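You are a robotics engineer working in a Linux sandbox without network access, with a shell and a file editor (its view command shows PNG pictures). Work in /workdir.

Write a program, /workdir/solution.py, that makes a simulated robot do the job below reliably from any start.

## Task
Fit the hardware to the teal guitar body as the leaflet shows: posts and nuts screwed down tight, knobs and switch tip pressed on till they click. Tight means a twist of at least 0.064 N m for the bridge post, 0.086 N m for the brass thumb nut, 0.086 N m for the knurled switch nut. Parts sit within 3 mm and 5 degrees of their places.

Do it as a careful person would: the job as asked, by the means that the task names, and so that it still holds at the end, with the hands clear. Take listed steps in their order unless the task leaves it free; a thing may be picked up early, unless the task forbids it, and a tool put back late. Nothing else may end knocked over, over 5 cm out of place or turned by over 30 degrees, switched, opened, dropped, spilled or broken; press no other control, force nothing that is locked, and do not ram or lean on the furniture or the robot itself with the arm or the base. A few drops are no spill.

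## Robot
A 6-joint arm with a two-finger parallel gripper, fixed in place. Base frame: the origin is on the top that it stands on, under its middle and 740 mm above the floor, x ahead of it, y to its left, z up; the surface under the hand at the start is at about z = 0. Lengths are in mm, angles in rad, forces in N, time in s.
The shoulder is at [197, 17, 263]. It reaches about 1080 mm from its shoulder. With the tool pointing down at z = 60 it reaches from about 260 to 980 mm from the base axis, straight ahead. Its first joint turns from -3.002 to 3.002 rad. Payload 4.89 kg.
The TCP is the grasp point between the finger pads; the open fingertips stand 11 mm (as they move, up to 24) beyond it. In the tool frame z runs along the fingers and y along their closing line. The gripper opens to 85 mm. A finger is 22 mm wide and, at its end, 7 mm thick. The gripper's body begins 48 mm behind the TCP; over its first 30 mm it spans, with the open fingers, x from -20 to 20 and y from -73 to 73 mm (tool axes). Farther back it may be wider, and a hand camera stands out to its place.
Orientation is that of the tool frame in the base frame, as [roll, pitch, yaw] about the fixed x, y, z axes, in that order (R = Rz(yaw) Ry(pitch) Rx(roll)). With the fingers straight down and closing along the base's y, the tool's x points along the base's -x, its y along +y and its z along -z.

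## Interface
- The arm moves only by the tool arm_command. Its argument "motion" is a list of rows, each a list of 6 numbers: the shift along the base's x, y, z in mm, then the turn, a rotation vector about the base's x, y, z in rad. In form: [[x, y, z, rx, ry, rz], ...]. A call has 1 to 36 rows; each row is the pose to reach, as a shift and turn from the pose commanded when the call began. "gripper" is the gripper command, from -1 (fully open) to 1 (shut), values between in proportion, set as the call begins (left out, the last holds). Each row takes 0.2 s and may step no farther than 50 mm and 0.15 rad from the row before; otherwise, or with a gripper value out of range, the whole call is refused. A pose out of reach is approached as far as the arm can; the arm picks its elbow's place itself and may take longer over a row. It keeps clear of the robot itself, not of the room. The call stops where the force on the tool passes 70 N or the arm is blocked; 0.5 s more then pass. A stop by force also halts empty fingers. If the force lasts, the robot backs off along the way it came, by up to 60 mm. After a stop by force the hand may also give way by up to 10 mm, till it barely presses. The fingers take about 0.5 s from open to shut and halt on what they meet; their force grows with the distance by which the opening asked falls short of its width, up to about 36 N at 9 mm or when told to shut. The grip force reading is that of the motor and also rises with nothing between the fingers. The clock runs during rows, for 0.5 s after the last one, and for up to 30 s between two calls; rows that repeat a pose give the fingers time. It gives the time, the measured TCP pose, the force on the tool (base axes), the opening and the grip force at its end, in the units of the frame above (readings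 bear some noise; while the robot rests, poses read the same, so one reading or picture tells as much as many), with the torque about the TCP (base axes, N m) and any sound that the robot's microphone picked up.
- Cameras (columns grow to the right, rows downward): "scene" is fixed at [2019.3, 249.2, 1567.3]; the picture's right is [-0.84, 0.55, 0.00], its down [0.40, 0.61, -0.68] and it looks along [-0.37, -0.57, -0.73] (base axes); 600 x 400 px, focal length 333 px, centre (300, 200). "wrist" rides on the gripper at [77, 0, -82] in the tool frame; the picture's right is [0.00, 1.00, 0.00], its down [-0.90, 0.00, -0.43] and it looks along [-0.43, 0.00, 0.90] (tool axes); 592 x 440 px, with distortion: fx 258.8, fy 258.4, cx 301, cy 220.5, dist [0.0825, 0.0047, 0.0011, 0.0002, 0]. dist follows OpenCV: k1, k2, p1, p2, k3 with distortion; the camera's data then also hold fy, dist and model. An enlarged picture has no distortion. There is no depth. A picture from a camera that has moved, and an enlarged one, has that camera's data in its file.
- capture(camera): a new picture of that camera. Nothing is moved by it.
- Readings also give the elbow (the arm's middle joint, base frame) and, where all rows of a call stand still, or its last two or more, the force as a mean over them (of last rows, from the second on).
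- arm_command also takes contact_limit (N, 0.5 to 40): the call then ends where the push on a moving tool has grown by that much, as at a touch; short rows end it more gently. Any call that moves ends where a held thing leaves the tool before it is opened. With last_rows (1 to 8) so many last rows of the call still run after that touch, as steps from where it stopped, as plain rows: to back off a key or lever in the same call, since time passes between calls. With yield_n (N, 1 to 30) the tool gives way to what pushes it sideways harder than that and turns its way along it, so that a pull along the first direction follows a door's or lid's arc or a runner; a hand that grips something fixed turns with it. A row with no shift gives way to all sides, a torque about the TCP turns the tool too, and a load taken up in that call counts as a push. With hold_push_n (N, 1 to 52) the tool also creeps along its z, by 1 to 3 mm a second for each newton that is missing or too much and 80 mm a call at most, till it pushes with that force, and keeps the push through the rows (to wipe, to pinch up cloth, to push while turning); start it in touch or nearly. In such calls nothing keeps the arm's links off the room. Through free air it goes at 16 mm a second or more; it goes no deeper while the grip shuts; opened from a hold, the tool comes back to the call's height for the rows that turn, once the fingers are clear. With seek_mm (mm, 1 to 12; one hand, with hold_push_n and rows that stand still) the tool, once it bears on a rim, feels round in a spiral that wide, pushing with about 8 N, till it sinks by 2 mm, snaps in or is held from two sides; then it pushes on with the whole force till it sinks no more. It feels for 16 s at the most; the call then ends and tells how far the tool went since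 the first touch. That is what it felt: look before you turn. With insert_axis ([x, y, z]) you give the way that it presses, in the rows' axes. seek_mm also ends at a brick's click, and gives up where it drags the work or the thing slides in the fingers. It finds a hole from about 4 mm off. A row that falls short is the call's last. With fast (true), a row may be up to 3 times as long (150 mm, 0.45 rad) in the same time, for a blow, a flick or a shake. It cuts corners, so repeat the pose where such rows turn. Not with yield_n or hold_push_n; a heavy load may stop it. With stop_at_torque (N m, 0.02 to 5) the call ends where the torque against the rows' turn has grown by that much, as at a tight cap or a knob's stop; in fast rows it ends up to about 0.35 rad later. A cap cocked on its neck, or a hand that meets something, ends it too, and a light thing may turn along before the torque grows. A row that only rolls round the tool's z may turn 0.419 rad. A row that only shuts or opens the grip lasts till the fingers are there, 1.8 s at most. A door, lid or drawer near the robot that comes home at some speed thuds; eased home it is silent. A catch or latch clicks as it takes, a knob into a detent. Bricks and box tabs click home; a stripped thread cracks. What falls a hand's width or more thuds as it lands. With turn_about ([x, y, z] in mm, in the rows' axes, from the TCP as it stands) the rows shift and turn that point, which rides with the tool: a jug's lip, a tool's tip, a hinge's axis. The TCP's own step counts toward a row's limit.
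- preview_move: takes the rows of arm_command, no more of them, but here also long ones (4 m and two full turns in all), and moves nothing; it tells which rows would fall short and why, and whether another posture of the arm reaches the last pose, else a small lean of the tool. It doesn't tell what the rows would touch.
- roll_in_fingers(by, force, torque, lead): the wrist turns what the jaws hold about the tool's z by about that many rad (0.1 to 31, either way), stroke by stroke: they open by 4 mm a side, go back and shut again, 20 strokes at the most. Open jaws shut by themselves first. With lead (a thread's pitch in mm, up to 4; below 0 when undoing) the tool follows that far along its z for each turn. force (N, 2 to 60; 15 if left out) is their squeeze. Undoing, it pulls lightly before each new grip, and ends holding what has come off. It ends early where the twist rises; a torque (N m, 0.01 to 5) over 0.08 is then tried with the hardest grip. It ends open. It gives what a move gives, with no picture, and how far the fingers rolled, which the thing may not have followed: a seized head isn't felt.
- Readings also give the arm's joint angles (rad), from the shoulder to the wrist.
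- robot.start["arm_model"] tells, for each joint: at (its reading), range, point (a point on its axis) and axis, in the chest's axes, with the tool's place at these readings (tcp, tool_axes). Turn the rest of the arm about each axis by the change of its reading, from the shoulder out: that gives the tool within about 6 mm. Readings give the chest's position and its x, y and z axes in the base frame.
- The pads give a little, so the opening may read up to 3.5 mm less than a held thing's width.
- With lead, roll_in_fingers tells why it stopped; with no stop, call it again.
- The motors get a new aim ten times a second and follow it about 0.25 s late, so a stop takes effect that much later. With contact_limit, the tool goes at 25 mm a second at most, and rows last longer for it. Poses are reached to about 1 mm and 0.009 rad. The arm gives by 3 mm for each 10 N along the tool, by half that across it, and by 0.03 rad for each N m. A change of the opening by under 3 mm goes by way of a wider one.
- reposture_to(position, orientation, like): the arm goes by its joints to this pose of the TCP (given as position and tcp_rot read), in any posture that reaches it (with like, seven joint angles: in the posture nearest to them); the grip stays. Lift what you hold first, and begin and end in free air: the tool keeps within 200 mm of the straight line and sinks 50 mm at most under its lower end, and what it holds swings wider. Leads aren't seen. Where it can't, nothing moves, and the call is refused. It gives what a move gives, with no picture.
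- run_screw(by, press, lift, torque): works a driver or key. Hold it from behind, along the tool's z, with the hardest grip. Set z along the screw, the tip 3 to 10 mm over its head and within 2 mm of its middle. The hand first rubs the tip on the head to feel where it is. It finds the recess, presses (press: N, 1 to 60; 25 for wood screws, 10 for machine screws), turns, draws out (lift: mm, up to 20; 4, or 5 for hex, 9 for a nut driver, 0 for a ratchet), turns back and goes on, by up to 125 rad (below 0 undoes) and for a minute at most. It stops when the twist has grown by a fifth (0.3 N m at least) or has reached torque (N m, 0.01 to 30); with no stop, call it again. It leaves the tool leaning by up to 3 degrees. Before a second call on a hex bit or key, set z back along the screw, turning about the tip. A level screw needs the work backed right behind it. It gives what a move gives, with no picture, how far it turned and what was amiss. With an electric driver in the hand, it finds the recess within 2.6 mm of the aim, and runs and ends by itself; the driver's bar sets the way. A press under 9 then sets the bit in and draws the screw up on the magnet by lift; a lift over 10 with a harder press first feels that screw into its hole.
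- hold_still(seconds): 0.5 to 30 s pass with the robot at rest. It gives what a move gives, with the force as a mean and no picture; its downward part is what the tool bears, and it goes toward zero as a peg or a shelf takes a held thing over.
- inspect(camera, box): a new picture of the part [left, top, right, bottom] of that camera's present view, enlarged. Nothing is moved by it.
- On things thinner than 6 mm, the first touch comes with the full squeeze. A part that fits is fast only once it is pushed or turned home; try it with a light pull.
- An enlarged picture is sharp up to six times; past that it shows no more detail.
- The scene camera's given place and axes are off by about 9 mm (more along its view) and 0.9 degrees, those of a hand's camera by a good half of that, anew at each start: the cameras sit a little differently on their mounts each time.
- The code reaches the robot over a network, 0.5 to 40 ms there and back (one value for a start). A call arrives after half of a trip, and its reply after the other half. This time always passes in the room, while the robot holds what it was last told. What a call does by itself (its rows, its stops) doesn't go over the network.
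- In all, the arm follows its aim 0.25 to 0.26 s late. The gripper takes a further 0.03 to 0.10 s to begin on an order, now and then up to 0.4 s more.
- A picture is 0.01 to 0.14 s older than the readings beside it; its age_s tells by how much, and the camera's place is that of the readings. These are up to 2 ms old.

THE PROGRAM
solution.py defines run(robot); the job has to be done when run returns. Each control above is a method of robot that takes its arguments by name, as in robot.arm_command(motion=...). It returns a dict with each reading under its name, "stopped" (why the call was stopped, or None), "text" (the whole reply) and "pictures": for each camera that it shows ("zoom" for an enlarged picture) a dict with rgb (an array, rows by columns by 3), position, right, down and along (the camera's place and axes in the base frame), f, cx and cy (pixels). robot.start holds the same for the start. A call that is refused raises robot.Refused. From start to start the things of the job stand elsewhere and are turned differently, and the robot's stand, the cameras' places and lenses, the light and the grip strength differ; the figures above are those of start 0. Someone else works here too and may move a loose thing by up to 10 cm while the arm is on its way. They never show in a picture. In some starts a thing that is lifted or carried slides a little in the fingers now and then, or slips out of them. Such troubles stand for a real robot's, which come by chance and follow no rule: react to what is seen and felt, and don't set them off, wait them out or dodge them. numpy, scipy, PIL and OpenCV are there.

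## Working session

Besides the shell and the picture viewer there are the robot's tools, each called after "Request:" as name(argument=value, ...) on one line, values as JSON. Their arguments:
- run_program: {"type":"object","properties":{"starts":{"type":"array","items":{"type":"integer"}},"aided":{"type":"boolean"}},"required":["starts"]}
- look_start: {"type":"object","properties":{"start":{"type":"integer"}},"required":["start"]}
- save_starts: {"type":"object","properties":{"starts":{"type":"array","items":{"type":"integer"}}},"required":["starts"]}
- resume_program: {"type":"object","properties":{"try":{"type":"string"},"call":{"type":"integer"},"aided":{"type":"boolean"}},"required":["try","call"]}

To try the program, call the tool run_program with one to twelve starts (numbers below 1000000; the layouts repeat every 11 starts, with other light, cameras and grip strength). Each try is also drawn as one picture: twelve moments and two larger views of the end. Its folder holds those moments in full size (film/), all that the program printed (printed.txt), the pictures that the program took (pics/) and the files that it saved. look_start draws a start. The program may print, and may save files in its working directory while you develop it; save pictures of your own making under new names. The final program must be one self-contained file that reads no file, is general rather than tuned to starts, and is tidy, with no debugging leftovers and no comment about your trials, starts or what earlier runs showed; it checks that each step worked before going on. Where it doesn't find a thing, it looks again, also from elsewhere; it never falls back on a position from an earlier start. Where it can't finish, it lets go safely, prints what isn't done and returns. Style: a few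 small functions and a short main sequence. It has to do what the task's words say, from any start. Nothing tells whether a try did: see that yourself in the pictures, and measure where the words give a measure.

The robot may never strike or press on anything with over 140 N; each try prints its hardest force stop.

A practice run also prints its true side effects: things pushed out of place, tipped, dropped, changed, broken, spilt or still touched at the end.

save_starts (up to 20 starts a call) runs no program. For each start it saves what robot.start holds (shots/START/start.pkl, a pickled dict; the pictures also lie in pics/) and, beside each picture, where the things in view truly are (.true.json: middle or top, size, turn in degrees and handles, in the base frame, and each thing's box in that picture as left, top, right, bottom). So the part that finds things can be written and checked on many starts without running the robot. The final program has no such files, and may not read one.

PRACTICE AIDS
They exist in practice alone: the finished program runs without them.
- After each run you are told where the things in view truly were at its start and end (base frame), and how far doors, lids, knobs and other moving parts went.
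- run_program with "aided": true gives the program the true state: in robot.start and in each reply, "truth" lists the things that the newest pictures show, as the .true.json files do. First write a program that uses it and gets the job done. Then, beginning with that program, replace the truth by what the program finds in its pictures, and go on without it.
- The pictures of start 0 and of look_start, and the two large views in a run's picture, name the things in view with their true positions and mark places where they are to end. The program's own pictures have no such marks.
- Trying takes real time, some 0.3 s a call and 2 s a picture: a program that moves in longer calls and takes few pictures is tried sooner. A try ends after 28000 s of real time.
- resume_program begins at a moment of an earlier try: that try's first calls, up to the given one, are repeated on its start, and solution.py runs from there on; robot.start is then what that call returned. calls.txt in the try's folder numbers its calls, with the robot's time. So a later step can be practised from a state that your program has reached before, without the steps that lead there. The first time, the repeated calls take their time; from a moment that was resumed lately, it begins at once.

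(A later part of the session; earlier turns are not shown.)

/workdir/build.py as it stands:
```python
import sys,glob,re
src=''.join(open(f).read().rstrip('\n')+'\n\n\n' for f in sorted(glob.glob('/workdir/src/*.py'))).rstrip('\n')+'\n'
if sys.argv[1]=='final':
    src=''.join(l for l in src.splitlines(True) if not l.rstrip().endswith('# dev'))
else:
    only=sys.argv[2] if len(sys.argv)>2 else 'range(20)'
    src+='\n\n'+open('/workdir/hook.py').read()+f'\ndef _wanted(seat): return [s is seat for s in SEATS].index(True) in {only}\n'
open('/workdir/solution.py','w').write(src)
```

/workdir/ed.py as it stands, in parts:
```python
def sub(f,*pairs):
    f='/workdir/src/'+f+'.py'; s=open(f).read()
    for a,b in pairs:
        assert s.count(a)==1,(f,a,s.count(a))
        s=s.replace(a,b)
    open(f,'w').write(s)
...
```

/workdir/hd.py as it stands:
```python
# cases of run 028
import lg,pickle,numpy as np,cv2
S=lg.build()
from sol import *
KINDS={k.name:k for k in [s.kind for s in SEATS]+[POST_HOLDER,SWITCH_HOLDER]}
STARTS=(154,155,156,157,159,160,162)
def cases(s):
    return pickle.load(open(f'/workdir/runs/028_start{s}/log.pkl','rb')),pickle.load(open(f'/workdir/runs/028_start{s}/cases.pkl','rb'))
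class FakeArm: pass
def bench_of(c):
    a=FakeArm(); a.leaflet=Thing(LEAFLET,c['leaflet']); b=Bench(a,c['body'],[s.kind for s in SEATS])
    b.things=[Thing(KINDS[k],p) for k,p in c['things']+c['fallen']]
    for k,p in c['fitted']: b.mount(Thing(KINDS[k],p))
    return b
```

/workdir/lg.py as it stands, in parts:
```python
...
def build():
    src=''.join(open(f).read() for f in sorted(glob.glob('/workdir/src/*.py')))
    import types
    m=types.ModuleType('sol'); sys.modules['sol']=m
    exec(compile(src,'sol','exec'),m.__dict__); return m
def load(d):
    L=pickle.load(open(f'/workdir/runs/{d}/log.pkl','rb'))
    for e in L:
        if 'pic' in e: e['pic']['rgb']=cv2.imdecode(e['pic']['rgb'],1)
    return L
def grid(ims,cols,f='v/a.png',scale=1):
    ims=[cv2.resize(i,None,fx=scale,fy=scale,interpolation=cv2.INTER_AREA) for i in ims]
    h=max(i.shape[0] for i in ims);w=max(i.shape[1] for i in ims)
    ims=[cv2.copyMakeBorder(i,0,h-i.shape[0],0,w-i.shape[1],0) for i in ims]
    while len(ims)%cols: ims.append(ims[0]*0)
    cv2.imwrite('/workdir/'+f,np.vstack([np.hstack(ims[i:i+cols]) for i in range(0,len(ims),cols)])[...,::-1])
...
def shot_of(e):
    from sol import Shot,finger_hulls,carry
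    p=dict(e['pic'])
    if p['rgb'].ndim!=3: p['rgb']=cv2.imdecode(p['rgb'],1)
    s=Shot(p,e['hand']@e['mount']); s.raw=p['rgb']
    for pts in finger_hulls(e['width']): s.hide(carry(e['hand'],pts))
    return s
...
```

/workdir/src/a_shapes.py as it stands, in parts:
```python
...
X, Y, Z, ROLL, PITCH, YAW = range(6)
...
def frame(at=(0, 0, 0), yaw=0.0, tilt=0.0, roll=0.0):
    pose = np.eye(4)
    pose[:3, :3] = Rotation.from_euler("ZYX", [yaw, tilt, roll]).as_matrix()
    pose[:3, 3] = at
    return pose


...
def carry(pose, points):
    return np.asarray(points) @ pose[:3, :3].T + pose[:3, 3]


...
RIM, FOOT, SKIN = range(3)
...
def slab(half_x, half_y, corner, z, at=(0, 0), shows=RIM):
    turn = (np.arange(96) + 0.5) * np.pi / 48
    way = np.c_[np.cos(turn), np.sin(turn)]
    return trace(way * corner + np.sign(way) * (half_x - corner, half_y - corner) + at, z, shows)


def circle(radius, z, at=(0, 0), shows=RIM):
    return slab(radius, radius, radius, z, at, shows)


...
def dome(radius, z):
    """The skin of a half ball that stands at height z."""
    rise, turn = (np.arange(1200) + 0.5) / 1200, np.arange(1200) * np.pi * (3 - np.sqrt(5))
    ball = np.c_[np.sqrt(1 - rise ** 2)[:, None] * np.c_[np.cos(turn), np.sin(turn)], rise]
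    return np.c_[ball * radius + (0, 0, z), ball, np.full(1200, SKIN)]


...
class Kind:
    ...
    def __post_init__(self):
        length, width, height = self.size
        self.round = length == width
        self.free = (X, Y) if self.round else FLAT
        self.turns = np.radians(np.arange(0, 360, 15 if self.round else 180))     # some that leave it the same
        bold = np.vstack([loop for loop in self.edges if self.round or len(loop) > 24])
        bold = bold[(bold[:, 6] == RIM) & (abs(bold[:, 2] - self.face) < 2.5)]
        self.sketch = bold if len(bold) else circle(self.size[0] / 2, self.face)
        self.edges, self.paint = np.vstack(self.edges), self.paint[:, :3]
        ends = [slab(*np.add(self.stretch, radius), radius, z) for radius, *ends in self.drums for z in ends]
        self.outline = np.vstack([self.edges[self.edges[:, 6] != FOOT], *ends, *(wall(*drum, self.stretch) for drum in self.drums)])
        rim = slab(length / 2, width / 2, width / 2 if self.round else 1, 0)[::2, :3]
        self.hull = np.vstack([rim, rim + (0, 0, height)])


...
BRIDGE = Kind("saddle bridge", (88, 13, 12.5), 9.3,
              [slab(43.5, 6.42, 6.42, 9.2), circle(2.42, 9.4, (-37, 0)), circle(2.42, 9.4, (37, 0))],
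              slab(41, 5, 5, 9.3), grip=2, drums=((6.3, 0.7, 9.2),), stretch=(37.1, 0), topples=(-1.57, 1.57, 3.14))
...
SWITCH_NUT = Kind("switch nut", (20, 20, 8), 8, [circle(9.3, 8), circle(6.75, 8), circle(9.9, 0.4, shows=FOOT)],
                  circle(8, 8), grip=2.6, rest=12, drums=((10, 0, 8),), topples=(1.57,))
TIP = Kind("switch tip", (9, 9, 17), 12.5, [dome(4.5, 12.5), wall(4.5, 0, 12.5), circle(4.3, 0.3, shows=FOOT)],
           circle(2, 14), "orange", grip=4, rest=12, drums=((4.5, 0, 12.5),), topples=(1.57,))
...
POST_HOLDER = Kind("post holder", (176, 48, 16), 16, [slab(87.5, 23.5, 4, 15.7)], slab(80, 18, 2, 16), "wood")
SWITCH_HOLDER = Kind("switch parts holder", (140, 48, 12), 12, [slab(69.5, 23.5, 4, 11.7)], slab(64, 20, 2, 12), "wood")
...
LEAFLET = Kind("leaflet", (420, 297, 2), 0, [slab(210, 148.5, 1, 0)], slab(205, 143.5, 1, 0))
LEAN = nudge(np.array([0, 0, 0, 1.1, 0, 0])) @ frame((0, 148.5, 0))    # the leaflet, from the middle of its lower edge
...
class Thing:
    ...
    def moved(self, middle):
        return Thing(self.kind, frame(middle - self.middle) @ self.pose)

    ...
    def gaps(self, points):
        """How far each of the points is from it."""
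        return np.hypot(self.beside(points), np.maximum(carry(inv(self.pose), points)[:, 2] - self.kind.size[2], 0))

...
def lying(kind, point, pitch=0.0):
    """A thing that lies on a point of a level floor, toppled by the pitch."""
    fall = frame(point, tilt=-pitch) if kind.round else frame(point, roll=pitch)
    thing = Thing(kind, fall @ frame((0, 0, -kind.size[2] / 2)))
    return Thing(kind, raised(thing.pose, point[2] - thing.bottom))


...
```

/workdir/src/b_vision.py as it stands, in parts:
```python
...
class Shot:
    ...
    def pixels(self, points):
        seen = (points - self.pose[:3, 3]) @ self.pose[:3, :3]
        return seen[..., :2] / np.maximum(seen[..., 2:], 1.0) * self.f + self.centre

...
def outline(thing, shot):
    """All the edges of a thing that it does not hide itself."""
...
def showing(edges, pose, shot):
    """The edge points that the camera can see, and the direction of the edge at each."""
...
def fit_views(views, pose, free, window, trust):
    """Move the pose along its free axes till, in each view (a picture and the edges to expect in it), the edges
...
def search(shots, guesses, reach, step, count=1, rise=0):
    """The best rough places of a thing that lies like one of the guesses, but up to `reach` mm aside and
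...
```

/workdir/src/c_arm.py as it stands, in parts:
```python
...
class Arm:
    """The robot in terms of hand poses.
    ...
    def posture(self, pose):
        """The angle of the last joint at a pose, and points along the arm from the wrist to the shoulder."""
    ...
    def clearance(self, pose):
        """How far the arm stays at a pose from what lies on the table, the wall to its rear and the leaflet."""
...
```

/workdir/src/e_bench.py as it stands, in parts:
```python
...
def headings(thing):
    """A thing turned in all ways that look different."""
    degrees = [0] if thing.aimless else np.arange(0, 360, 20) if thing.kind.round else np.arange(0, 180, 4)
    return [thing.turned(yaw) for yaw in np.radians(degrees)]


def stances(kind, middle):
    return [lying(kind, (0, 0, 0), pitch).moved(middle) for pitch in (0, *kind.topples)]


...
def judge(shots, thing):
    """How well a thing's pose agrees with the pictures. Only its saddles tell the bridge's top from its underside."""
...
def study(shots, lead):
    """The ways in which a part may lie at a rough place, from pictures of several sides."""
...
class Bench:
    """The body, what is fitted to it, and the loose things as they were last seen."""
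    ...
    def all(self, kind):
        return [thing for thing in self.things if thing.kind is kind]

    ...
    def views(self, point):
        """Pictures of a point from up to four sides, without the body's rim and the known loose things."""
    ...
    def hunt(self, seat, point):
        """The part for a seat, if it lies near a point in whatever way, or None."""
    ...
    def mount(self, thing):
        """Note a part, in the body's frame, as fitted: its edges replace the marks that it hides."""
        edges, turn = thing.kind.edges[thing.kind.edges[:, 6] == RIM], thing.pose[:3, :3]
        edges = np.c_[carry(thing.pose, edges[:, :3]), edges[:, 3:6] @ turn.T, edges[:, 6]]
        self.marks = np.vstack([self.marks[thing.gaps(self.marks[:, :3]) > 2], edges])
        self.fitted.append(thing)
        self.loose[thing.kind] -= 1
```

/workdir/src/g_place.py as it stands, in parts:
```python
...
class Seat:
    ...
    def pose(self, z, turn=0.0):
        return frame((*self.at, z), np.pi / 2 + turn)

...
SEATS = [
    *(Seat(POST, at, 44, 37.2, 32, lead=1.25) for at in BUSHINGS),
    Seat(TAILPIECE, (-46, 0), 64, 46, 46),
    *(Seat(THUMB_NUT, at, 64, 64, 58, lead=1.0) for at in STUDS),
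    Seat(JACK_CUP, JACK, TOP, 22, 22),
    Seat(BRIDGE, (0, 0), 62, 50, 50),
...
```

```bash
cd /workdir; for r in 027_start144 028_start158; do echo "## $r"; grep -n -B6 -A3 'leant' runs/$r/printed.txt | cut -c1-170 | head -50; done; grep -h '>>' runs/027_start1*/printed.txt | sed 's/>> [0-9.]* //' | cut -c1-60 | sed 's/[0-9.]\+/N/g' | sort | uniq -c | sort -rn
```

```text
## 027_start144
91-  measure 80 [ 0.02 -0.22  0.  ] 0.0 1.65
92-  rolled 19.722 [-0.24  0.18] 2.8 None
93-  rolled 18.483 [-0.04  0.18] -1.3 the twist at the wrist rose to the torque asked for
94-===== brass thumb nut (-46, -41) 975.5
95-  grip 3.4 of 3.4 yaw -60 tilt 0.2 [-0.48  0.83 29.97] clear 0
96-  measure 81 [-0.37  1.06  0.  ] 0.0 1.69
97:   >> 986.6 the forearm leant on something, up to 11 N
98:   >> 988.3 the forearm leant on something, up to 19 N
99:   >> 989.6 the forearm leant on something, up to 18 N
100-  measure 82 [-0.06 -0.05  0.  ] 0.0 1.85
101:   >> 991.2 the forearm leant on something, up to 17 N
102-  width 16.2 0.95 [0.17 0.34 0.73]
103-  measure 83 [0.55 0.19 0.  ] 0.0 1.77
104:   >> 993.5 the forearm leant on something, up to 16 N
105-  body 84 [-0.22  0.07] 0.03 0.97 [ 309.85 -480.18] 90.06
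106-  in hand 85 [  7.23   0.21 -29.86] [ 0.02 -0.01 -0.    0.    0.   -0.  ] 0.89 16.2
107-   above [ 0.12  0.19 66.31] 0.05 0.2 16.2  enough 65.5
## 028_start158
1:   >> 3.9 the forearm leant on something, up to 44 N
2-   >> 3.9 stopped in row 3: the arm was blocked (forearm on something outside); the commanded pose is now the measured one
3-
4-........................................................................................................................................................................
     55    heard: snap
     13    stopped in row N: it sank and bears again, or is held fro
      5    the tool went since the first touch: [-N, -N, N]
      5    the forearm leant on something, up to N N
      4    the tool went since the first touch: [N, N, -N]
      3    the tool went since the first touch: [N, -N, N]
      3    the tool went since the first touch: [N, -N, -N]
      3    stopped in row N: the held thing left the tool; the comma
      3    heard: pop
      2    the tool went since the first touch: [N, N, N]
      2    the tool went since the first touch: [-N, N, -N]
      2    stopped in row N: the held thing left the tool; the comm
      1    the tool went since the first touch: [-N, N, N]
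      1    the tool went since the first touch: [-N, -N, -N]
      1    out of reach, approached as far as the arm can: row N (ro
      1    out of reach, approached as far as the arm can: row N (r
```

```bash
cd /workdir; head -5 runs/028_start158/calls.txt | cut -c1-400; head -3 runs/027_start144/printed.txt | cut -c1-150; cat > e301.py <<'E'
from lg import *
S=build()
import pickle
from scipy.spatial.transform import Rotation as R
for run,t0,t1 in (('027_start144',978,996),('028_start158',0,20)):
  try: C=pickle.load(open(f'runs/{run}/cmd.pkl','rb'))
  except Exception as e: print(e); continue
  for c in C:
    if t0<c['clock']<t1: print(round(c['clock'],1),c['aim'][:3,3],c['goal'][:3,3],c['pose'][:3,3],R.from_matrix(c['pose'][:3,:3]).as_euler('ZYX'),c['elbow'],np.array(c['joints']))
E
python e301.py; ls runs/028_start158 runs/028_start158/film; grep -n 'find_body\|def teal' -A12 runs/028_start158/solution.py | head -50
```

```text
1 1.9 s arm_command
2 2.0 s preview_move
3 3.9 s arm_command
leaflet [ 10. 200.] 8 0.40034825
body [ 310.24 -480.07   -0.01] 90.12965793987611
===== bridge post (0, 37) 76.5
981.7 [ 269.  -525.6  121. ] [ 105.06 -841.03  104.77] [ 105.4 -841.2  104.9] [-1.05  0.2  -0.  ] [41.3, -391.0, 426.8] [-1.64  1.17  0.    0.58  1.58  1.69 -0.59]
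983.1 [ 105.4 -841.2  104.9] [ 100.71 -833.08   67.27] [ 100.3 -832.6   66.8] [-1.04  0.2   0.01] [35.7, -389.4, 430.1] [-1.65  1.17  0.    0.69  1.69  1.68 -0.6 ]
984.5 [ 100.3 -832.6   66.8] [ 100.71 -833.08   65.57] [ 100.3 -833.3   66. ] [-1.05  0.2  -0.  ] [36.1, -389.7, 427.5] [-1.65  1.17  0.    0.68  1.68  1.69 -0.59]
986.6 [ 100.51 -833.19   65.78] [  98.73 -829.64   45.97] [  98.7 -831.1   48.7] [-1.05  0.2  -0.  ] [36.1, -393.7, 423.1] [-1.65  1.18  0.    0.7   1.72  1.69 -0.6 ]
988.3 [  98.7 -831.1   48.7] [  98.73 -829.64   45.97] [  98.7 -830.2   47. ] [-1.05  0.2  -0.01] [33.6, -391.7, 428.1] [-1.65  1.18  0.    0.72  1.74  1.69 -0.59]
989.6 [  98.71 -829.92   46.48] [  98.73 -829.64   45.97] [  99.2 -829.3   46.5] [-1.05  0.19  0.  ] [32.8, -391.4, 426.3] [-1.66  1.18  0.    0.72  1.74  1.68 -0.59]
991.2 [  98.88 -829.53   46.14] [  98.88 -829.53   46.14] [  98.9 -829.3   46.7] [-1.05  0.2   0.  ] [32.8, -391.4, 426.3] [-1.66  1.18  0.    0.72  1.74  1.68 -0.59]
993.5 [  98.88 -829.53   46.14] [ 101.02 -833.29   81.71] [ 101.4 -831.9   78.5] [-1.05  0.2   0.  ] [36.5, -391.4, 435.7] [-1.65  1.16  0.    0.68  1.67  1.68 -0.59]
1.9 [ 548.6 -115.8  292.2] [ 548.6 -115.8  420. ] [ 547.  -114.2  421.1] [0. 0. 0.] [53.7, 10.4, 688.0] [-0.5  -0.02  0.    1.66  1.63  1.57 -0.5 ]
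3.9 [ 547.  -114.2  421.1] [ 418.61 -427.99  426.57] [ 545.7 -116.3  421.2] [-0.04  0.01 -0.01] [53.7, 10.4, 688.0] [-0.5  -0.02  0.    1.66  1.63  1.58 -0.46]
runs/028_start158:
calls.txt
cmd.pkl
film
film.png
log.pkl
pics
printed.txt
solution.py

runs/028_start158/film:
00_0s.png
01_0s.png
02_0s.png
03_0s.png
04_0s.png
05_0s.png
06_4s.png
07_4s.png
08_4s.png
09_4s.png
10_4s.png
11_4s.png
701:def find_body(arm):
702-    """The rough pose of the body, from high views all round the robot."""
703-    arm.lift(420 - arm.pose[2, 3], 40)
704-    near = sorted(np.radians([-50, 25]), key=lambda bearing: abs(bearing - arm.bearing(arm.pose[:3, 3])))
705-    for bearing in [*near, *np.radians([-15, -80, 65, 100])]:
706-        spot = np.r_[arm.axis + 500 * np.array([np.cos(bearing), np.sin(bearing)]), TOP]
707-        shot = arm.look(spot, 480, 2000)
708-        if shot is None:
709-            continue
710-        guesses = [Thing(BODY, frame((*spot[:2], 0), yaw)) for yaw in np.radians(np.arange(0, 360, 2))]
711-        for body in search(shot, guesses, 330, 4.0, 2):
712-            if body.merit > 0.42 and painted(shot, BODY, body.pose) > 0.7:
713-                return body.pose
--
917:        rough = find_body(self.arm)
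918-        shot = self.arm.look(carry(rough, (30, -25, TOP)), 230, 300, tilts=(0.4, 0.2, 0.6))
919-        pose, share = fit(shot, self.marks, raised(rough, self.body[2, 3]), FLAT, 5.0, 10.0) if shot else (rough, 0)
920-        print('  relocate',pose[:3,3],np.degrees(yaw_of(pose)),share)  # dev
921-        if share < 0.45:
922-            raise Trouble("the body's marks were not seen")
923-        self.body = pose
924-
925-    def mount(self, thing):
926-        """Note a part, in the body's frame, as fitted: its edges replace the marks that it hides."""
927-        edges, turn = thing.kind.edges[thing.kind.edges[:, 6] == RIM], thing.pose[:3, :3]
928-        edges = np.c_[carry(thing.pose, edges[:, :3]), edges[:, 3:6] @ turn.T, edges[:, 6]]
929-        self.marks = np.vstack([self.marks[thing.gaps(self.marks[:, :3]) > 2], edges])
--
1248:        body = find_body(arm)
1249-        arm.rear = body[:3, 1]
1250-        arm.leaflet = find_leaflet(arm, body)
1251-        print('leaflet',(inv(body)@arm.leaflet.pose@inv(LEAN))[:2,3],round(np.degrees(yaw_of(inv(body)@arm.leaflet.pose@inv(LEAN)))),arm.leaflet.merit)  # dev
1252-        bench = Bench(arm, calibrate(arm, body), [seat.kind for seat in SEATS])
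1253-        print('body',bench.body[:3,3],np.degrees(yaw_of(bench.body)))  # dev
1254-        for seat in SEATS:
1255-            install(arm, bench, seat)
1256-            undone.remove(seat)
1257-        _last_look(arm, bench)  # dev
1258-    except (Trouble, robot.Refused) as trouble:
1259-        print(f"Stopped: {trouble}. Not fitted: {', '.join(seat.kind.name for seat in undone)}")
1260-    with suppress(Trouble, robot.Refused):
--
1268:    body=find_body(arm); arm.rear=body[:3,1]; arm.leaflet=find_leaflet(arm,body)
1269-    bench=Bench(arm,calibrate(arm,body),[s.kind for s in SEATS]); bench.survey()
1270-    pre=[[9,11],[9],[]][rng.integers(3)]
1271-    for n in pre: install(arm,bench,SEATS[n])
1272-    order=[0,1,2,3,5,6,8,10,15,16,int(rng.choice([12,13,14])),int(rng.choice([7,13,12] if 11 in pre else [11]))]
1273-    cases=[]; fallen=[]
1274-    for n in order:
1275-        seat=SEATS[n]; kind=seat.kind; print('=====',kind.name,arm.reply['clock'])
```

```bash
cd /workdir; cat > e302.py <<'E'
from lg import *
S=build(); from sol import *
import pickle,re,glob
class Rb: pass
def arm_for(run):
    t=open(f'runs/{run}/printed.txt').read()
    m=re.search(r'leaflet \[ *([-\d.]+) +([-\d.]+) *\] (-?\d+)',t); b=re.search(r'^body \[ *([-\d.]+) +([-\d.]+) +([-\d.]+) *\] ([-\d.]+)',t,re.M)
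    body=frame([float(x) for x in b.groups()[:3]],np.radians(float(b[4])))
    a=Arm.__new__(Arm); a.axis=np.zeros(2); a.rear=body[:3,1]
    a.leaflet=Thing(LEAFLET,body@frame((float(m[1]),float(m[2]),0),np.radians(float(m[3])))@LEAN)
    return a,t,body
if __name__=='__main__':
  rows=[]
  for d in sorted(glob.glob('runs/02[5-9]_start*')):
    run=d[5:]
    try: a,t,body=arm_for(run); C=pickle.load(open(d+'/cmd.pkl','rb'))
    except Exception as e: continue
    lean={float(x):int(y) for x,y in re.findall(r'>> ([\d.]+) the forearm leant on something, up to (\d+)',t)}
    for c in C:
        if c['clock']<20: continue
        links=a.posture(c['pose'])[1]; g=a.leaflet.gaps(links); k=g.argmin()
        rows.append((run,c['clock'],98-(links@a.rear).max(),g.min()-58,k,lean.get(round(c['clock'],1),0),carry(inv(a.leaflet.pose),links[k])))
  for r in rows:
    if r[5]: print('LEAN',r[0],r[1],round(r[2]),round(r[3]),r[4],r[5],r[6])
  print()
  seen=set()
  for r in sorted(rows,key=lambda r:r[3]):
    if not r[5] and r[3]<14 and (r[0],int(r[1]/60)) not in seen: seen.add((r[0],int(r[1]/60))); print('leaf',r[0],r[1],round(r[2]),round(r[3]),r[4],r[6])
  seen=set()
  for r in sorted(rows,key=lambda r:r[2]):
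    if not r[5] and r[2]<8 and (r[0]) not in seen: seen.add((r[0])); print('wall',r[0],r[1],round(r[2]),round(r[3]),r[4])
E
python e302.py | head -90
```

```text
LEAN 025_start121 1551.2 -1 274 2 61 [457.14 269.08 188.12]
LEAN 025_start122 1147.5 0 320 7 77 [413.6  220.13 312.14]
LEAN 025_start123 800.3 -1 267 7 98 [400.55 268.46 235.71]
LEAN 027_start144 986.6 81 4 12 11 [-213.68  210.06    8.3 ]
LEAN 027_start144 988.3 81 3 12 19 [-211.76  209.1     7.63]
LEAN 027_start144 989.6 79 3 12 18 [-211.15  209.62    6.54]
LEAN 027_start144 991.2 80 3 12 17 [-211.39  209.56    6.88]
LEAN 027_start144 993.5 81 29 12 16 [-213.91  233.6    20.54]
LEAN 029_start169 412.8 25 0 51 14 [-108.47  200.53   27.2 ]
LEAN 029_start169 414.3 26 -1 51 14 [-108.91  199.43   28.08]
LEAN 029_start169 415.6 26 -1 51 14 [-109.11  199.52   28.12]
LEAN 029_start169 418.3 10 55 46 14 [-107.81  251.23   50.11]

leaf 029_start165 65.4 117 -14 51 [214.08 185.51  25.28]
leaf 027_start149 65.5 115 -11 2 [210.97 190.72  22.15]
leaf 025_start121 66.8 118 -11 2 [223.17 190.25  19.2 ]
leaf 027_start146 67.4 117 -6 2 [230.37 196.04   4.56]
leaf 027_start143 66.0 115 -5 2 [215.1  196.93  22.32]
leaf 029_start171 65.6 114 -5 2 [207.11 197.79  22.59]
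leaf 029_start172 66.8 117 -3 2 [248.01 174.87  31.63]
leaf 029_start170 327.0 114 -2 2 [-100.09  137.14   57.71]
leaf 027_start149 1231.2 127 -2 2 [235.16 178.72  41.49]
leaf 027_start144 2362.2 130 0 2 [-110.15  124.07   59.84]
leaf 027_start143 1140.8 127 1 2 [234.3  184.1   41.93]
leaf 027_start144 791.3 131 1 7 [-217.03  157.44   59.87]
leaf 029_start169 405.1 105 2 2 [-155.09  119.81   61.97]
leaf 027_start147 831.0 61 2 7 [-227.19  176.98   52.18]
leaf 027_start144 575.9 131 2 2 [-234.62  148.85   57.25]
leaf 029_start168 65.8 113 3 51 [241.07 200.25  12.23]
leaf 029_start170 161.2 119 3 2 [-60.44 136.05  63.28]
leaf 025_start128 66.3 115 3 2 [248.45 182.53  35.65]
leaf 029_start169 193.7 106 4 2 [-198.34  118.82   64.22]
leaf 027_start143 997.6 125 4 2 [237.79 187.42  41.87]
leaf 027_start148 188.1 117 5 2 [-102.18  134.94   64.74]
leaf 027_start150 66.4 116 5 2 [249.15 182.46  37.91]
leaf 029_start164 64.9 119 5 2 [183.22 161.97  63.68]
leaf 027_start149 1088.1 124 5 2 [234.31 185.1   47.38]
leaf 027_start145 510.5 69 7 2 [-222.09  136.26   65.63]
leaf 027_start144 497.4 139 7 2 [-192.34  122.9    66.87]
leaf 029_start165 189.3 104 7 2 [-160.2   134.94   67.02]
leaf 029_start167 64.8 112 7 2 [186.92 178.46  60.23]
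leaf 027_start145 67.6 116 8 2 [173.24 169.48  64.15]
leaf 027_start147 349.1 105 8 2 [-156.76  118.72   67.64]
leaf 027_start147 635.7 69 8 7 [-246.39  163.53   54.68]
leaf 027_start153 66.2 115 8 2 [191.09 168.83  65.04]
leaf 025_start123 66.9 114 8 2 [178.74 173.14  63.52]
leaf 025_start125 66.4 92 8 2 [115.18 165.69  66.12]
leaf 027_start146 1262.7 128 9 2 [257.04 189.34  25.54]
leaf 029_start169 1079.0 94 9 12 [-230.62  149.91   66.08]
leaf 029_start169 1080.3 94 9 12 [-230.62  149.91   66.08]
leaf 027_start146 1113.2 125 10 2 [252.95 194.98  27.21]
leaf 027_start148 353.0 123 10 2 [-63.98 131.34  70.45]
leaf 027_start143 187.2 105 11 2 [-153.09  133.74   70.8 ]
leaf 027_start147 185.4 106 11 2 [-200.8   116.26   70.99]
leaf 027_start148 360.1 123 12 2 [-62.17 132.57  71.82]
leaf 029_start174 207.1 110 12 2 [-79.33 171.69  68.25]
leaf 027_start144 341.8 137 12 2 [-201.11  142.38   72.22]
wall 025_start130 272.6 -50 255 2
wall 025_start122 1173.4 -34 253 2
wall 029_start172 933.8 -28 198 2
wall 029_start170 1452.9 -27 232 2
wall 025_start121 1574.9 -24 220 2
wall 029_start166 430.8 -19 222 2
wall 025_start125 164.6 -12 262 59
wall 029_start168 1144.5 -3 97 41
wall 029_start169 1010.3 -2 108 37
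wall 025_start123 802.3 -1 266 7
wall 029_start163 124.0 1 252 2
wall 029_start171 122.9 2 211 2
wall 029_start167 121.3 3 220 2
wall 027_start144 119.0 4 258 2
wall 029_start165 222.6 4 80 0
wall 027_start153 120.5 5 220 2
wall 027_start145 122.4 6 215 2
wall 027_start148 1434.8 6 255 2
wall 027_start143 119.8 7 214 2
wall 025_start128 121.4 8 227 2
wall 027_start149 118.9 8 210 2
```

```bash
cd /workdir; cat > e303.py <<'E'
from e302 import *
for run,t in (('029_start172',933.8),('029_start170',1452.9),('029_start166',430.8),('025_start130',272.6),('029_start168',1144.5)):
    a,_,body=arm_for(run); C=pickle.load(open(f'runs/{run}/cmd.pkl','rb'))
    for c in C:
        if abs(c['clock']-t)<6:
            links=a.posture(c['pose'])[1]
            print(run,round(c['clock'],1),c['pose'][:3,3],Rotation.from_matrix(c['pose'][:3,:3]).as_euler('ZYX'),'centre',links[0],'wrist',links[12],round(98-(links@a.rear).max()),round(a.clearance(c['pose'])),np.array(c['joints']))
E
python e303.py
```

```text
029_start172 928.2 [ 274.3 -300.6  165. ] [-1.77  0.7   0.01] centre [ 242.38 -453.77  349.62] wrist [  77.16 -355.71  457.71] 125 121 [-1.47  0.24  0.    2.06  1.63  1.37  0.23]
029_start172 929.5 [ 274.8 -301.9  164.1] [-1.77  0.69  0.  ] centre [ 243.82 -453.74  349.97] wrist [  78.22 -355.73  457.49] 126 121 [-1.46  0.24  0.    2.06  1.64  1.38  0.24]
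029_start172 933.8 [ 269.3 -137.3  219.4] [-0.6  -0.29  0.  ] centre [212.6  -99.26 451.57] wrist [ 12.06 -30.54 458.45] -28 -28 [-1.41 -1.03  0.    2.73  1.9   1.36 -0.79]
029_start170 1448.2 [ 249.5 -323.7  168.8] [-1.04  0.7  -0.  ] centre [ 328.27 -458.24  353.89] wrist [ 149.69 -386.22  461.33] 157 133 [-1.3   0.32  0.    1.94  1.58  1.73 -0.2 ]
029_start170 1452.9 [ 207.2 -162.9  222.3] [-2.24 -0.3   0.01] centre [ 251.05 -105.81  453.34] wrist [ 42.04 -62.46 479.88] -27 -27 [-1.17 -0.77  0.    2.68  2.06  1.83  1.06]
029_start166 425.2 [ 372.1 -279.7  166.6] [-1.59  0.71 -0.01] centre [ 370.5  -436.89  350.59] wrist [ 185.34 -378.27  455.04] 173 133 [-1.21  0.34  0.    1.93  1.6   1.33  0.3 ]
029_start166 426.6 [ 372.3 -276.5  168.5] [-1.58  0.69  0.  ] centre [ 369.78 -431.45  354.37] wrist [ 184.03 -372.66  457.65] 171 133 [-1.2   0.32  0.    1.95  1.61  1.33  0.3 ]
029_start166 430.8 [ 336.6 -113.3  225.8] [-0.39 -0.3   0.  ] centre [269.39 -86.25 456.7 ] wrist [ 62.05 -71.4  469.87] -19 -19 [-1.02 -0.7   0.    2.68  2.22  1.39 -0.61]
025_start130 267.1 [192.8 -22.7  43. ] [-0.26  0.6  -0.  ] centre [324.89 -56.88 242.87] wrist [ 161.3  -114.31  365.51] 175 113 [-0.73  0.19  0.    2.77  2.42  1.83 -0.4 ]
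025_start130 270.1 [225.6 -31.1 105.8] [-0.26  0.6  -0.  ] centre [357.69 -65.28 305.67] wrist [ 179.52 -117.83  419.54] 129 129 [-0.67 -0.06  0.    2.62  2.01  1.8  -0.35]
025_start130 272.6 [246.9 -23.7 204.3] [-0.16  0.2   0.  ] centre [294.33 -31.58 441.48] wrist [ 83.86 -60.4  494.17] -50 -50 [-0.74 -0.7   0.    2.61  1.74  1.68 -0.57]
029_start168 1138.9 [ 384.  -381.2  177.9] [ 0.05  0.7  -0.  ] centre [ 539.66 -372.62  362.99] wrist [ 337.26 -361.45  449.6 ] 198 133 [-0.88  0.46  0.    1.75  1.75  2.12 -0.81]
029_start168 1144.5 [ 132.6 -496.7  178. ] [-2.34  0.71  0.  ] centre [  22.95 -608.82  362.31] wrist [ -87.94 -445.49  460.58] -3 -3 [-1.85  0.47  0.    1.7   1.52  1.26  0.39]
029_start168 1148.9 [ 215.9 -342.3  231. ] [-1.15 -0.3  -0.01] centre [ 187.91 -275.98  462.04] wrist [  23.53 -152.62  477.27] 80 80 [-1.59 -0.34  0.    2.53  2.47  1.45 -0.42]
```

```bash
cd /workdir; cat hq.py; cat bd.sh; cat drop*.py | head -90; ls *.py | grep -v '^e[0-9]' | tr '\n' ' '
```

```text
# the real hunt on logged pictures
import sys,time,io,contextlib
from hd import *
for s in eval(sys.argv[1]):
    L,C=cases(s)
    for n,c in enumerate(C):
        t=c['truth']; kind=KINDS[c['kind']]
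        if len(sys.argv)>2 and not eval(sys.argv[2]): continue
        b=bench_of(c); t0=time.time(); it=iter(c['views'])
        def look(*a,**k):
            v=next(it,None)
            if v: sh=lg.shot_of(L[v['wide']]); sh.idx=v['wide']; return sh
        b.arm.look=look; b.arm.grip=lambda w:None
        seat=min([x for x in SEATS if x.kind is kind],key=lambda x:norm(carry(inv(b.body),np.array(t['centre'] if t else c['at'],float))[:2]-x.at))
        f=io.StringIO()
        with contextlib.redirect_stdout(f): r=b.hunt(seat,c['point'])
        tail=[' '.join(l.split()[-5:][::4]) for l in f.getvalue().splitlines()]
        print(s,f'{n:2d} {kind.name:18s}',t and f"{t['tilt']:3d}",r and f"d{norm(r.middle-t['centre']) if t else -1:.1f} z{r.bottom:.1f}",tail,round(time.time()-t0),'s',flush=True)
# bd.sh "[[indices],...]" topple_probability   (-(100+i): fit without a drop)
cd /workdir && python build.py dev && echo "SETS=$1; TOPPLE=$2" >> solution.py && cat drop.py >> solution.py && python -c "import solution"
# development experiment: let each part fall once on purpose
_DROP=dict(armed=False,rng=None,set=None)
_install3=install
def install(arm,bench,seat):
    if _DROP['rng'] is None:
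        _DROP['rng']=rng=np.random.default_rng(int(arm.lens['rgb'].sum())); _DROP['set']=SETS[rng.integers(len(SETS))]; print('SET',_DROP['set'])
    n=[s is seat for s in SEATS].index(True)
    if n not in [abs(k)-100*(k<0) for k in _DROP['set']]: return
    _DROP['armed']=n in _DROP['set']
    _install3(arm,bench,seat); print('  DONE',seat.kind.name,arm.reply['clock'])
_hunt3=Bench.hunt
def _hunt4(self,seat,point):
    t0=_tm.process_time(); r=_hunt3(self,seat,point)
    name={'switch nut':'knurled switch nut'}.get(seat.kind.name,seat.kind.name)
    T={(tuple(t['centre']),t['tilt'],t['yaw']) for e in _LOG[-4:] for t in e['truth'] or [] if t['name']==name and all(norm(np.array(t['centre'])-o.middle)>4 for o in self.things+self.fixtures()[len(PEGS):])}
    print('  TRUTH',T,'hunt at',point,self.arm.reply['clock'],'cpu',round(_tm.process_time()-t0)); return r
Bench.hunt=_hunt4
_bring=bring
def bring(arm,bench,kind,held,places,aside=0.0):
    rng=_DROP['rng']
    if not _DROP['armed']: return _bring(arm,bench,kind,held,places,aside)
    _DROP['armed']=False
    move=arm.move
    def half(*poses,**k): move(*poses[:max(int(len(poses)*rng.uniform(0.1,1.05)),1)],**k)
    arm.move=half
    try: _bring(arm,bench,kind,held,places,aside)
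    finally: del arm.move
    about=arm.pose@held
    if rng.random()<TOPPLE and kind not in (WIDE_RING,SLIM_RING,DISC):
        a=rng.uniform(0.6,0.95)
        turn=frame(tilt=a if tilt_of(inv(held))<0.1 else -a) if kind.round else frame(roll=rng.choice([-a,a]))
        goal=raised(frame(about[:3,3],yaw_of(arm.pose))@turn@inv(frame(about[:3,3],yaw_of(arm.pose)))@arm.pose,10)
        if arm.reaches([raised(arm.pose,14),goal]) and bench.crowding(carry(goal,hand_hull(50)))<5: arm.move(raised(arm.pose,14),goal)
    print('  DROP at',(arm.pose@held)[:3,3],'body frame',carry(inv(bench.body),(arm.pose@held)[:3,3]))
    arm.grip(kind.size[1]+14)
    raise Trouble('dropped on purpose')
build.py cal0.py cal1.py cl.py cl2.py d8.py det.py det2.py det3.py devlib.py drop.py ed.py fb.py fb2.py h0.py hb.py hc.py hd.py ho.py hook.py hq.py hr.py hs.py hs1.py hv.py hw.py hy.py hz.py ih.py ik.py lf.py lg.py m2.py m3.py m4.py m5.py meas.py mkset.py mont.py ms.py ms2.py ms3.py ortho.py ov.py ov2.py ped.py plotlay.py rad.py sec.py show.py slips.py solution.py sv.py sv2.py t1.py t2.py tb.py tn.py tr.py vt.py vw.py 
```

```bash
cd /workdir; cat hd.py | head -60; python - <<'E'
from lg import *
L=load('029_start170'); print(L[77]['truth'][:3]); print(sorted({t['name'] for e in L for t in e['truth'] or []}))
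E
```

```text
# cases of run 028
import lg,pickle,numpy as np,cv2
S=lg.build()
from sol import *
KINDS={k.name:k for k in [s.kind for s in SEATS]+[POST_HOLDER,SWITCH_HOLDER]}
STARTS=(154,155,156,157,159,160,162)
def cases(s):
    return pickle.load(open(f'/workdir/runs/028_start{s}/log.pkl','rb')),pickle.load(open(f'/workdir/runs/028_start{s}/cases.pkl','rb'))
class FakeArm: pass
def bench_of(c):
    a=FakeArm(); a.leaflet=Thing(LEAFLET,c['leaflet']); b=Bench(a,c['body'],[s.kind for s in SEATS])
    b.things=[Thing(KINDS[k],p) for k,p in c['things']+c['fallen']]
    for k,p in c['fitted']: b.mount(Thing(KINDS[k],p))
    return b
[{'name': 'black pickup', 'centre': [442.0, -141.0, 11.0], 'size': [38.0, 70.0, 22.0], 'yaw': 88.0, 'tilt': 0, 'foot_top_z': [0.0, 22.0]}, {'name': 'wide pickup ring', 'centre': [341.0, -180.0, 3.0], 'size': [46.0, 88.0, 7.0], 'yaw': 95.0, 'tilt': 0, 'foot_top_z': [0.0, 7.0]}, {'name': 'slim white pickup', 'centre': [427.0, -67.0, 11.0], 'size': [18.0, 70.0, 22.0], 'yaw': 109.0, 'tilt': 0, 'foot_top_z': [0.0, 22.0]}]
['black pickup', 'brass thumb nut', 'bridge post', 'control knob', 'jack cup', 'knurled switch nut', 'leaflet', 'post holder', 'saddle bridge', 'silver pickup', 'slim pickup ring', 'slim white pickup', 'switch disc', 'switch parts holder', 'switch tip', 'tailpiece', 'teal guitar body', 'wide pickup ring']
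```

```bash
cd /workdir; cat > hn.py <<'E'
# hunts of run 029 as offline cases
import lg,pickle,re,glob,sys,time,io,contextlib,numpy as np
S=lg.build()
from sol import *
KINDS={k.name:k for k in [s.kind for s in SEATS]+[POST_HOLDER,SWITCH_HOLDER]}; KINDS['knurled switch nut']=SWITCH_NUT
class FakeArm: pass
def cases(run):
    t=open(f'runs/{run}/printed.txt').read(); L=pickle.load(open(f'runs/{run}/log.pkl','rb'))
    m=re.search(r'leaflet \[ *([-\d.]+) +([-\d.]+) *\] (-?\d+)',t); b=re.search(r'^body \[ *([-\d.]+) +([-\d.]+) +([-\d.]+) *\] ([-\d.]+)',t,re.M)
    body=frame([float(x) for x in b.groups()[:3]],np.radians(float(b[4])))
    leaf=Thing(LEAFLET,body@frame((float(m[1]),float(m[2]),0),np.radians(float(m[3])))@LEAN)
    out=[]; idx=None
    for l in t.splitlines():
        if l.startswith('====='):
            m=re.match(r'===== (.*) (\(.*\))',l); seat=[s for s in SEATS if s.kind.name==m[1] and s.at==eval(m[2])][0]
        m=re.match(r'  hunt (\[.*?\])',l)
        if m: idx=eval(m[1])
        m=re.match(r'  TRUTH (.*) hunt at \[(.*?)\]',l)
        if m and idx:
            T=list(eval(m[1])); point=np.array([float(x) for x in m[2].split()])
            known={}
            for e in L[:idx[-1]+1]:
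                seen={}
                for q in e['truth'] or []: seen.setdefault(q['name'],[]).append(q)
                for n,qs in seen.items():
                    if n in KINDS:
                        cap=sum(s.kind is KINDS[n] for s in SEATS) or 1
                        known[n]=(qs+[o for o in known.get(n,[]) if all(norm(np.subtract(o['centre'],q['centre']))>5 for q in qs)])[:cap]
            out.append(dict(run=run,seat=seat,idx=idx,point=point,truth=T,body=body,leaf=leaf,known=known,L=L)); idx=None
    return out
def bench_of(c):
    a=FakeArm(); a.leaflet=c['leaf']; b=Bench(a,c['body'],[s.kind for s in SEATS])
    for n,qs in c['known'].items():
        k=KINDS[n]
        for q in qs:
            if k is c['seat'].kind and any(norm(np.subtract(q['centre'],T[0]))<4 for T in c['truth']): continue
            if q['tilt']>10: continue
            yaw=np.radians(q['yaw']+(90 if q['size'][0]<q['size'][1] else 0))
            th=Thing(k,frame((*q['centre'][:2],q['foot_top_z'][0]),yaw))
            if q['foot_top_z'][1]>43 and k not in (POST_HOLDER,SWITCH_HOLDER): b.mount(Thing(k,inv(c['body'])@th.pose))
            elif k is not c['seat'].kind or b.loose[k]>1: b.things.append(th)
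    it=iter(c['idx'])
    def look(*a,**k):
        i=next(it,None)
        if i is not None: sh=lg.shot_of(c['L'][i]); sh.idx=i; return sh
    a.look=look; a.grip=lambda w:None
    return b
def runhunt(c):
    b=bench_of(c); f=io.StringIO(); t0=time.process_time()
    with contextlib.redirect_stdout(f): r=b.hunt(c['seat'],c['point'])
    return r,[' '.join(l.split()[-5:][::4]) for l in f.getvalue().splitlines()],time.process_time()-t0
def allcases(starts=range(163,175)):
    seen=set()
    for s in starts:
        for c in cases(f'029_start{s}'):
            T=c['truth'][0] if c['truth'] else None
            near=T and norm(np.subtract(T[0][:2],c['point'][:2]))<80
            key=(s,c['seat'].kind.name,T and T[0]) if near else (s,c['idx'][0])
            if key in seen: continue
            seen.add(key); c['near']=bool(near); c['T']=T; yield c
if __name__=='__main__':
    for c in allcases(eval(sys.argv[1])):
        kind,T,near=c['seat'].kind,c['T'],c['near']
        if len(sys.argv)>2 and not eval(sys.argv[2]): continue
        r,tail,dt=runhunt(c) if len(sys.argv)<4 else (None,[],0)
        print(c['run'][-3:],c['idx'][0],f'{kind.name:18s}','near' if near else 'far ',T and T[1],r and f"d{min(norm(r.middle-x[0]) for x in c['truth']) if T else -1:.1f} z{r.bottom:.1f}",tail,round(dt),'s',flush=True)
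E
python hn.py "range(163,175)" "near" x | awk '{print $3,$4}' | sort | uniq -c; cat > e304.py <<'E'
from hn import *
import cProfile,pstats
c=[c for c in allcases([168]) if c['seat'].kind is BRIDGE][0]
cProfile.run('print(runhunt(c))','/tmp/p'); pstats.Stats('/tmp/p').sort_stats('cumtime').print_stats(22)
E
python e304.py | cut -c1-150 | tail -32
```

```text
      2 brass thumb
      4 bridge post
      3 control knob
      3 jack cup
      6 saddle bridge
     10 silver pickup
      6 slim pickup
     10 slim white
      3 switch disc
      1 switch nut
      5 switch tip
      5 tailpiece near
      5 wide pickup
Tue Dec 22 08:07:32 2026    /tmp/p

         6034572 function calls (6033600 primitive calls) in 120.178 seconds

   Ordered by: cumulative time
   List reduced from 337 to 22 due to restriction <22>

   ncalls  tottime  percall  cumtime  percall filename:lineno(function)
        1    0.000    0.000  120.178  120.178 {built-in method builtins.exec}
        1    0.000    0.000  120.178  120.178 <string>:1(<module>)
        1    0.001    0.001  120.158  120.158 /workdir/hn.py:48(runhunt)
        1    0.010    0.010  120.152  120.152 sol:943(hunt)
      118    0.930    0.008  112.204    0.951 sol:466(search)
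      472    6.499    0.014   59.045    0.125 sol:451(likeness)
       25    0.009    0.000   52.575    2.103 sol:871(study)
    21680   47.039    0.002   47.039    0.002 {matchTemplate}
    21680    3.422    0.000   26.177    0.001 sol:443(shadow)
    21840   14.776    0.001   25.795    0.001 sol:340(outline)
    22480    7.641    0.000   18.684    0.001 sol:358(showing)
   163940    9.956    0.000    9.956    0.000 {method 'reduce' of 'numpy.ufunc' objects}
       20    0.097    0.005    5.690    0.285 sol:401(fit_views)
      800    0.008    0.000    5.074    0.006 sol:407(<genexpr>)
      640    0.097    0.000    5.066    0.008 sol:390(misfit)
    89243    3.161    0.000    3.161    0.000 {built-in method builtins.abs}
      800    0.920    0.001    2.988    0.004 sol:369(edge_gaps)
    26136    0.057    0.000    2.227    0.000 {method 'sum' of 'numpy.ndarray' objects}
```

```bash
cd /workdir; cp -r src src_v029; cat > e305.py <<'E'
from hn import *
import sol
ims=[]
for c in allcases():
    kind=c['seat'].kind
    if kind is TIP and c['near']:
        b=bench_of(c); shots=b.views(np.r_[c['point'][:2],20]); T=c['T']
        lead=lying(kind,(0,0,0),np.radians(T[1])).moved(np.array(T[0]))
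        res=sorted(study(shots,lead),key=merit)[::-1]
        st=stances(kind,lead.middle)[1]; rough=search(shots,headings(st),10,0.5,rise=10)[0]
        pure=Thing(kind,fit_views([(s,outline(rough,s)) for s in shots],rough.pose,(X,Y,Z,YAW),1.0,5.0)[0])
        print(c['run'],T,[(round(np.degrees(np.arccos(t.pose[2,2]))),round(t.merit,2),round(judge(shots,t),2)) for t in res],'pure',round(rough.merit,2),round(judge(shots,pure),2),pure.middle)
        if T[1]>60:
          for s in shots:
            for t in (res[0],):
                pts,_=showing(outline(t,s),t.pose,s); px=s.pixels(carry(t.pose,pts)); m=s.pixels(t.middle).astype(int)
                crop=cv2.resize(s.raw[m[1]-25:m[1]+25,m[0]-25:m[0]+25],None,fx=6,fy=6,interpolation=cv2.INTER_CUBIC)
                for u,v in (px-m+25.5)*6: cv2.circle(crop,(int(u),int(v)),1,(0,0,255),-1)
                ims.append(crop)
lg.grid(ims,4)
E
python e305.py
```

```text
029_start168 ((228.0, -82.0, 9.0), 0, 118.0) [(0, np.float64(1.53), np.float64(0.73)), (143, np.float64(0.92), np.float64(0.41))] pure 0.32 0.45 [231.92 -84.16  13.19]
029_start170 ((240.0, -75.0, 4.0), 90, 31.0) [(122, np.float64(1.22), np.float64(0.63)), (53, np.float64(1.03), np.float64(0.52))] pure 0.52 0.71 [240.12 -75.69   5.19]
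029_start173 ((172.0, 216.0, 9.0), 0, -172.0) [(0, np.float64(1.5), np.float64(0.74)), (143, np.float64(0.9), np.float64(0.41))] pure 0.32 0.41 [175.92 216.25  12.75]
029_start174 ((239.0, -157.0, 5.0), 90, 80.0) [(75, np.float64(1.29), np.float64(0.71)), (75, np.float64(1.29), np.float64(0.7))] pure 0.45 0.63 [ 239.2  -157.54    5.46]
029_start174 ((226.0, -295.0, 74.0), 27, -13.0) [(26, np.float64(1.35), np.float64(0.64)), (26, np.float64(1.34), np.float64(0.64))] pure 0.35 0.44 [ 228.53 -294.88   78.74]
```

View /workdir/v/a.png

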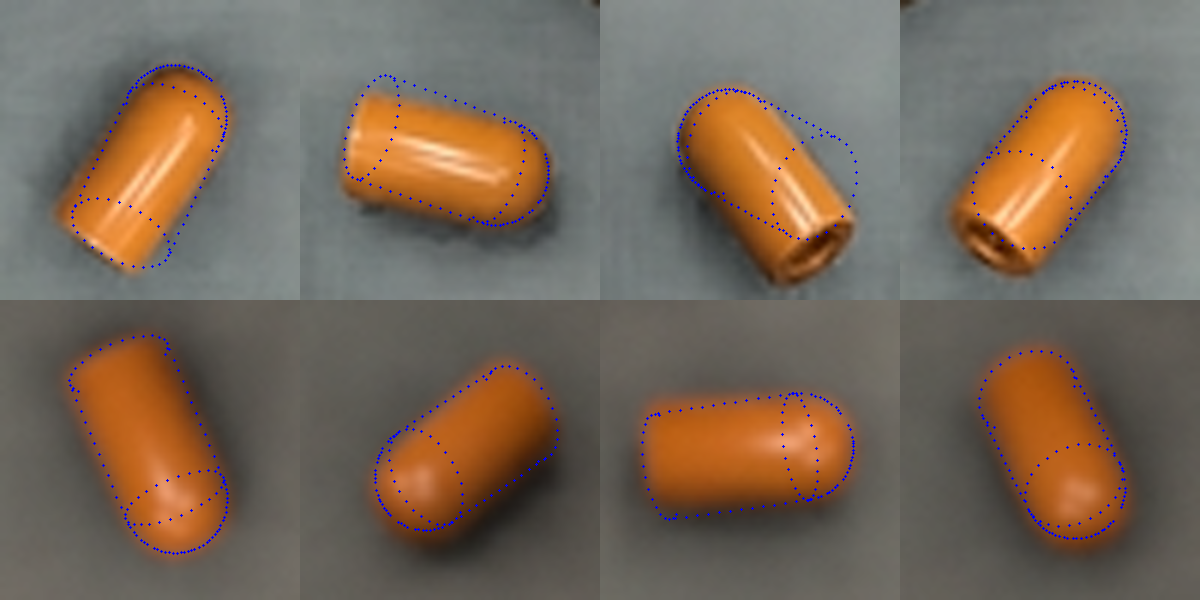

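```bash
cd /workdir; cat > p1.py <<'E'
from ed import *
sub('a_shapes',
('''    rise, turn = (np.arange(1200) + 0.5) / 1200, np.arange(1200) * np.pi * (3 - np.sqrt(5))''',
 '''    rise, turn = (np.arange(800) + 0.5) / 800, np.arange(800) * np.pi * (3 - np.sqrt(5))'''),
('np.full(1200, SKIN)','np.full(800, SKIN)'),
('''        ends = [slab(*np.add(self.stretch, radius), radius, z) for radius, *ends in self.drums for z in ends]
''','''        domed = not len(bold)
        ends = [slab(*np.add(self.stretch, radius), radius, z) for radius, *ends in self.drums for z in ends[:2 - domed]]
'''))
E
cat ed.py; python p1.py; python e305.py
```

```text
def sub(f,*pairs):
    f='/workdir/src/'+f+'.py'; s=open(f).read()
    for a,b in pairs:
        assert s.count(a)==1,(f,a,s.count(a))
        s=s.replace(a,b)
    open(f,'w').write(s)
def between(f,a,b,new):
    f='/workdir/src/'+f+'.py'; s=open(f).read(); i=s.index(a); j=s.index(b,i) if b else len(s)
    open(f,'w').write(s[:i]+new+s[j:])
029_start168 ((228.0, -82.0, 9.0), 0, 118.0) [(0, np.float64(1.6), np.float64(0.79)), (0, np.float64(1.5), np.float64(0.79))] pure 0.36 0.47 [227.48 -86.71  13.38]
029_start170 ((240.0, -75.0, 4.0), 90, 31.0) [(90, np.float64(1.57), np.float64(0.8)), (90, np.float64(1.55), np.float64(0.79))] pure 0.77 0.8 [240.17 -75.73   5.17]
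029_start173 ((172.0, 216.0, 9.0), 0, -172.0) [(0, np.float64(1.5), np.float64(0.75)), (0, np.float64(1.46), np.float64(0.8))] pure 0.35 0.38 [176.03 216.3   13.16]
029_start174 ((239.0, -157.0, 5.0), 90, 80.0) [(80, np.float64(1.64), np.float64(0.84)), (72, np.float64(1.29), np.float64(0.61))] pure 0.68 0.68 [ 239.2  -157.48    5.18]
029_start174 ((226.0, -295.0, 74.0), 27, -13.0) [(26, np.float64(1.53), np.float64(0.73)), (72, np.float64(0.89), np.float64(0.47))] pure 0.4 0.44 [ 225.38 -295.16   69.33]
```

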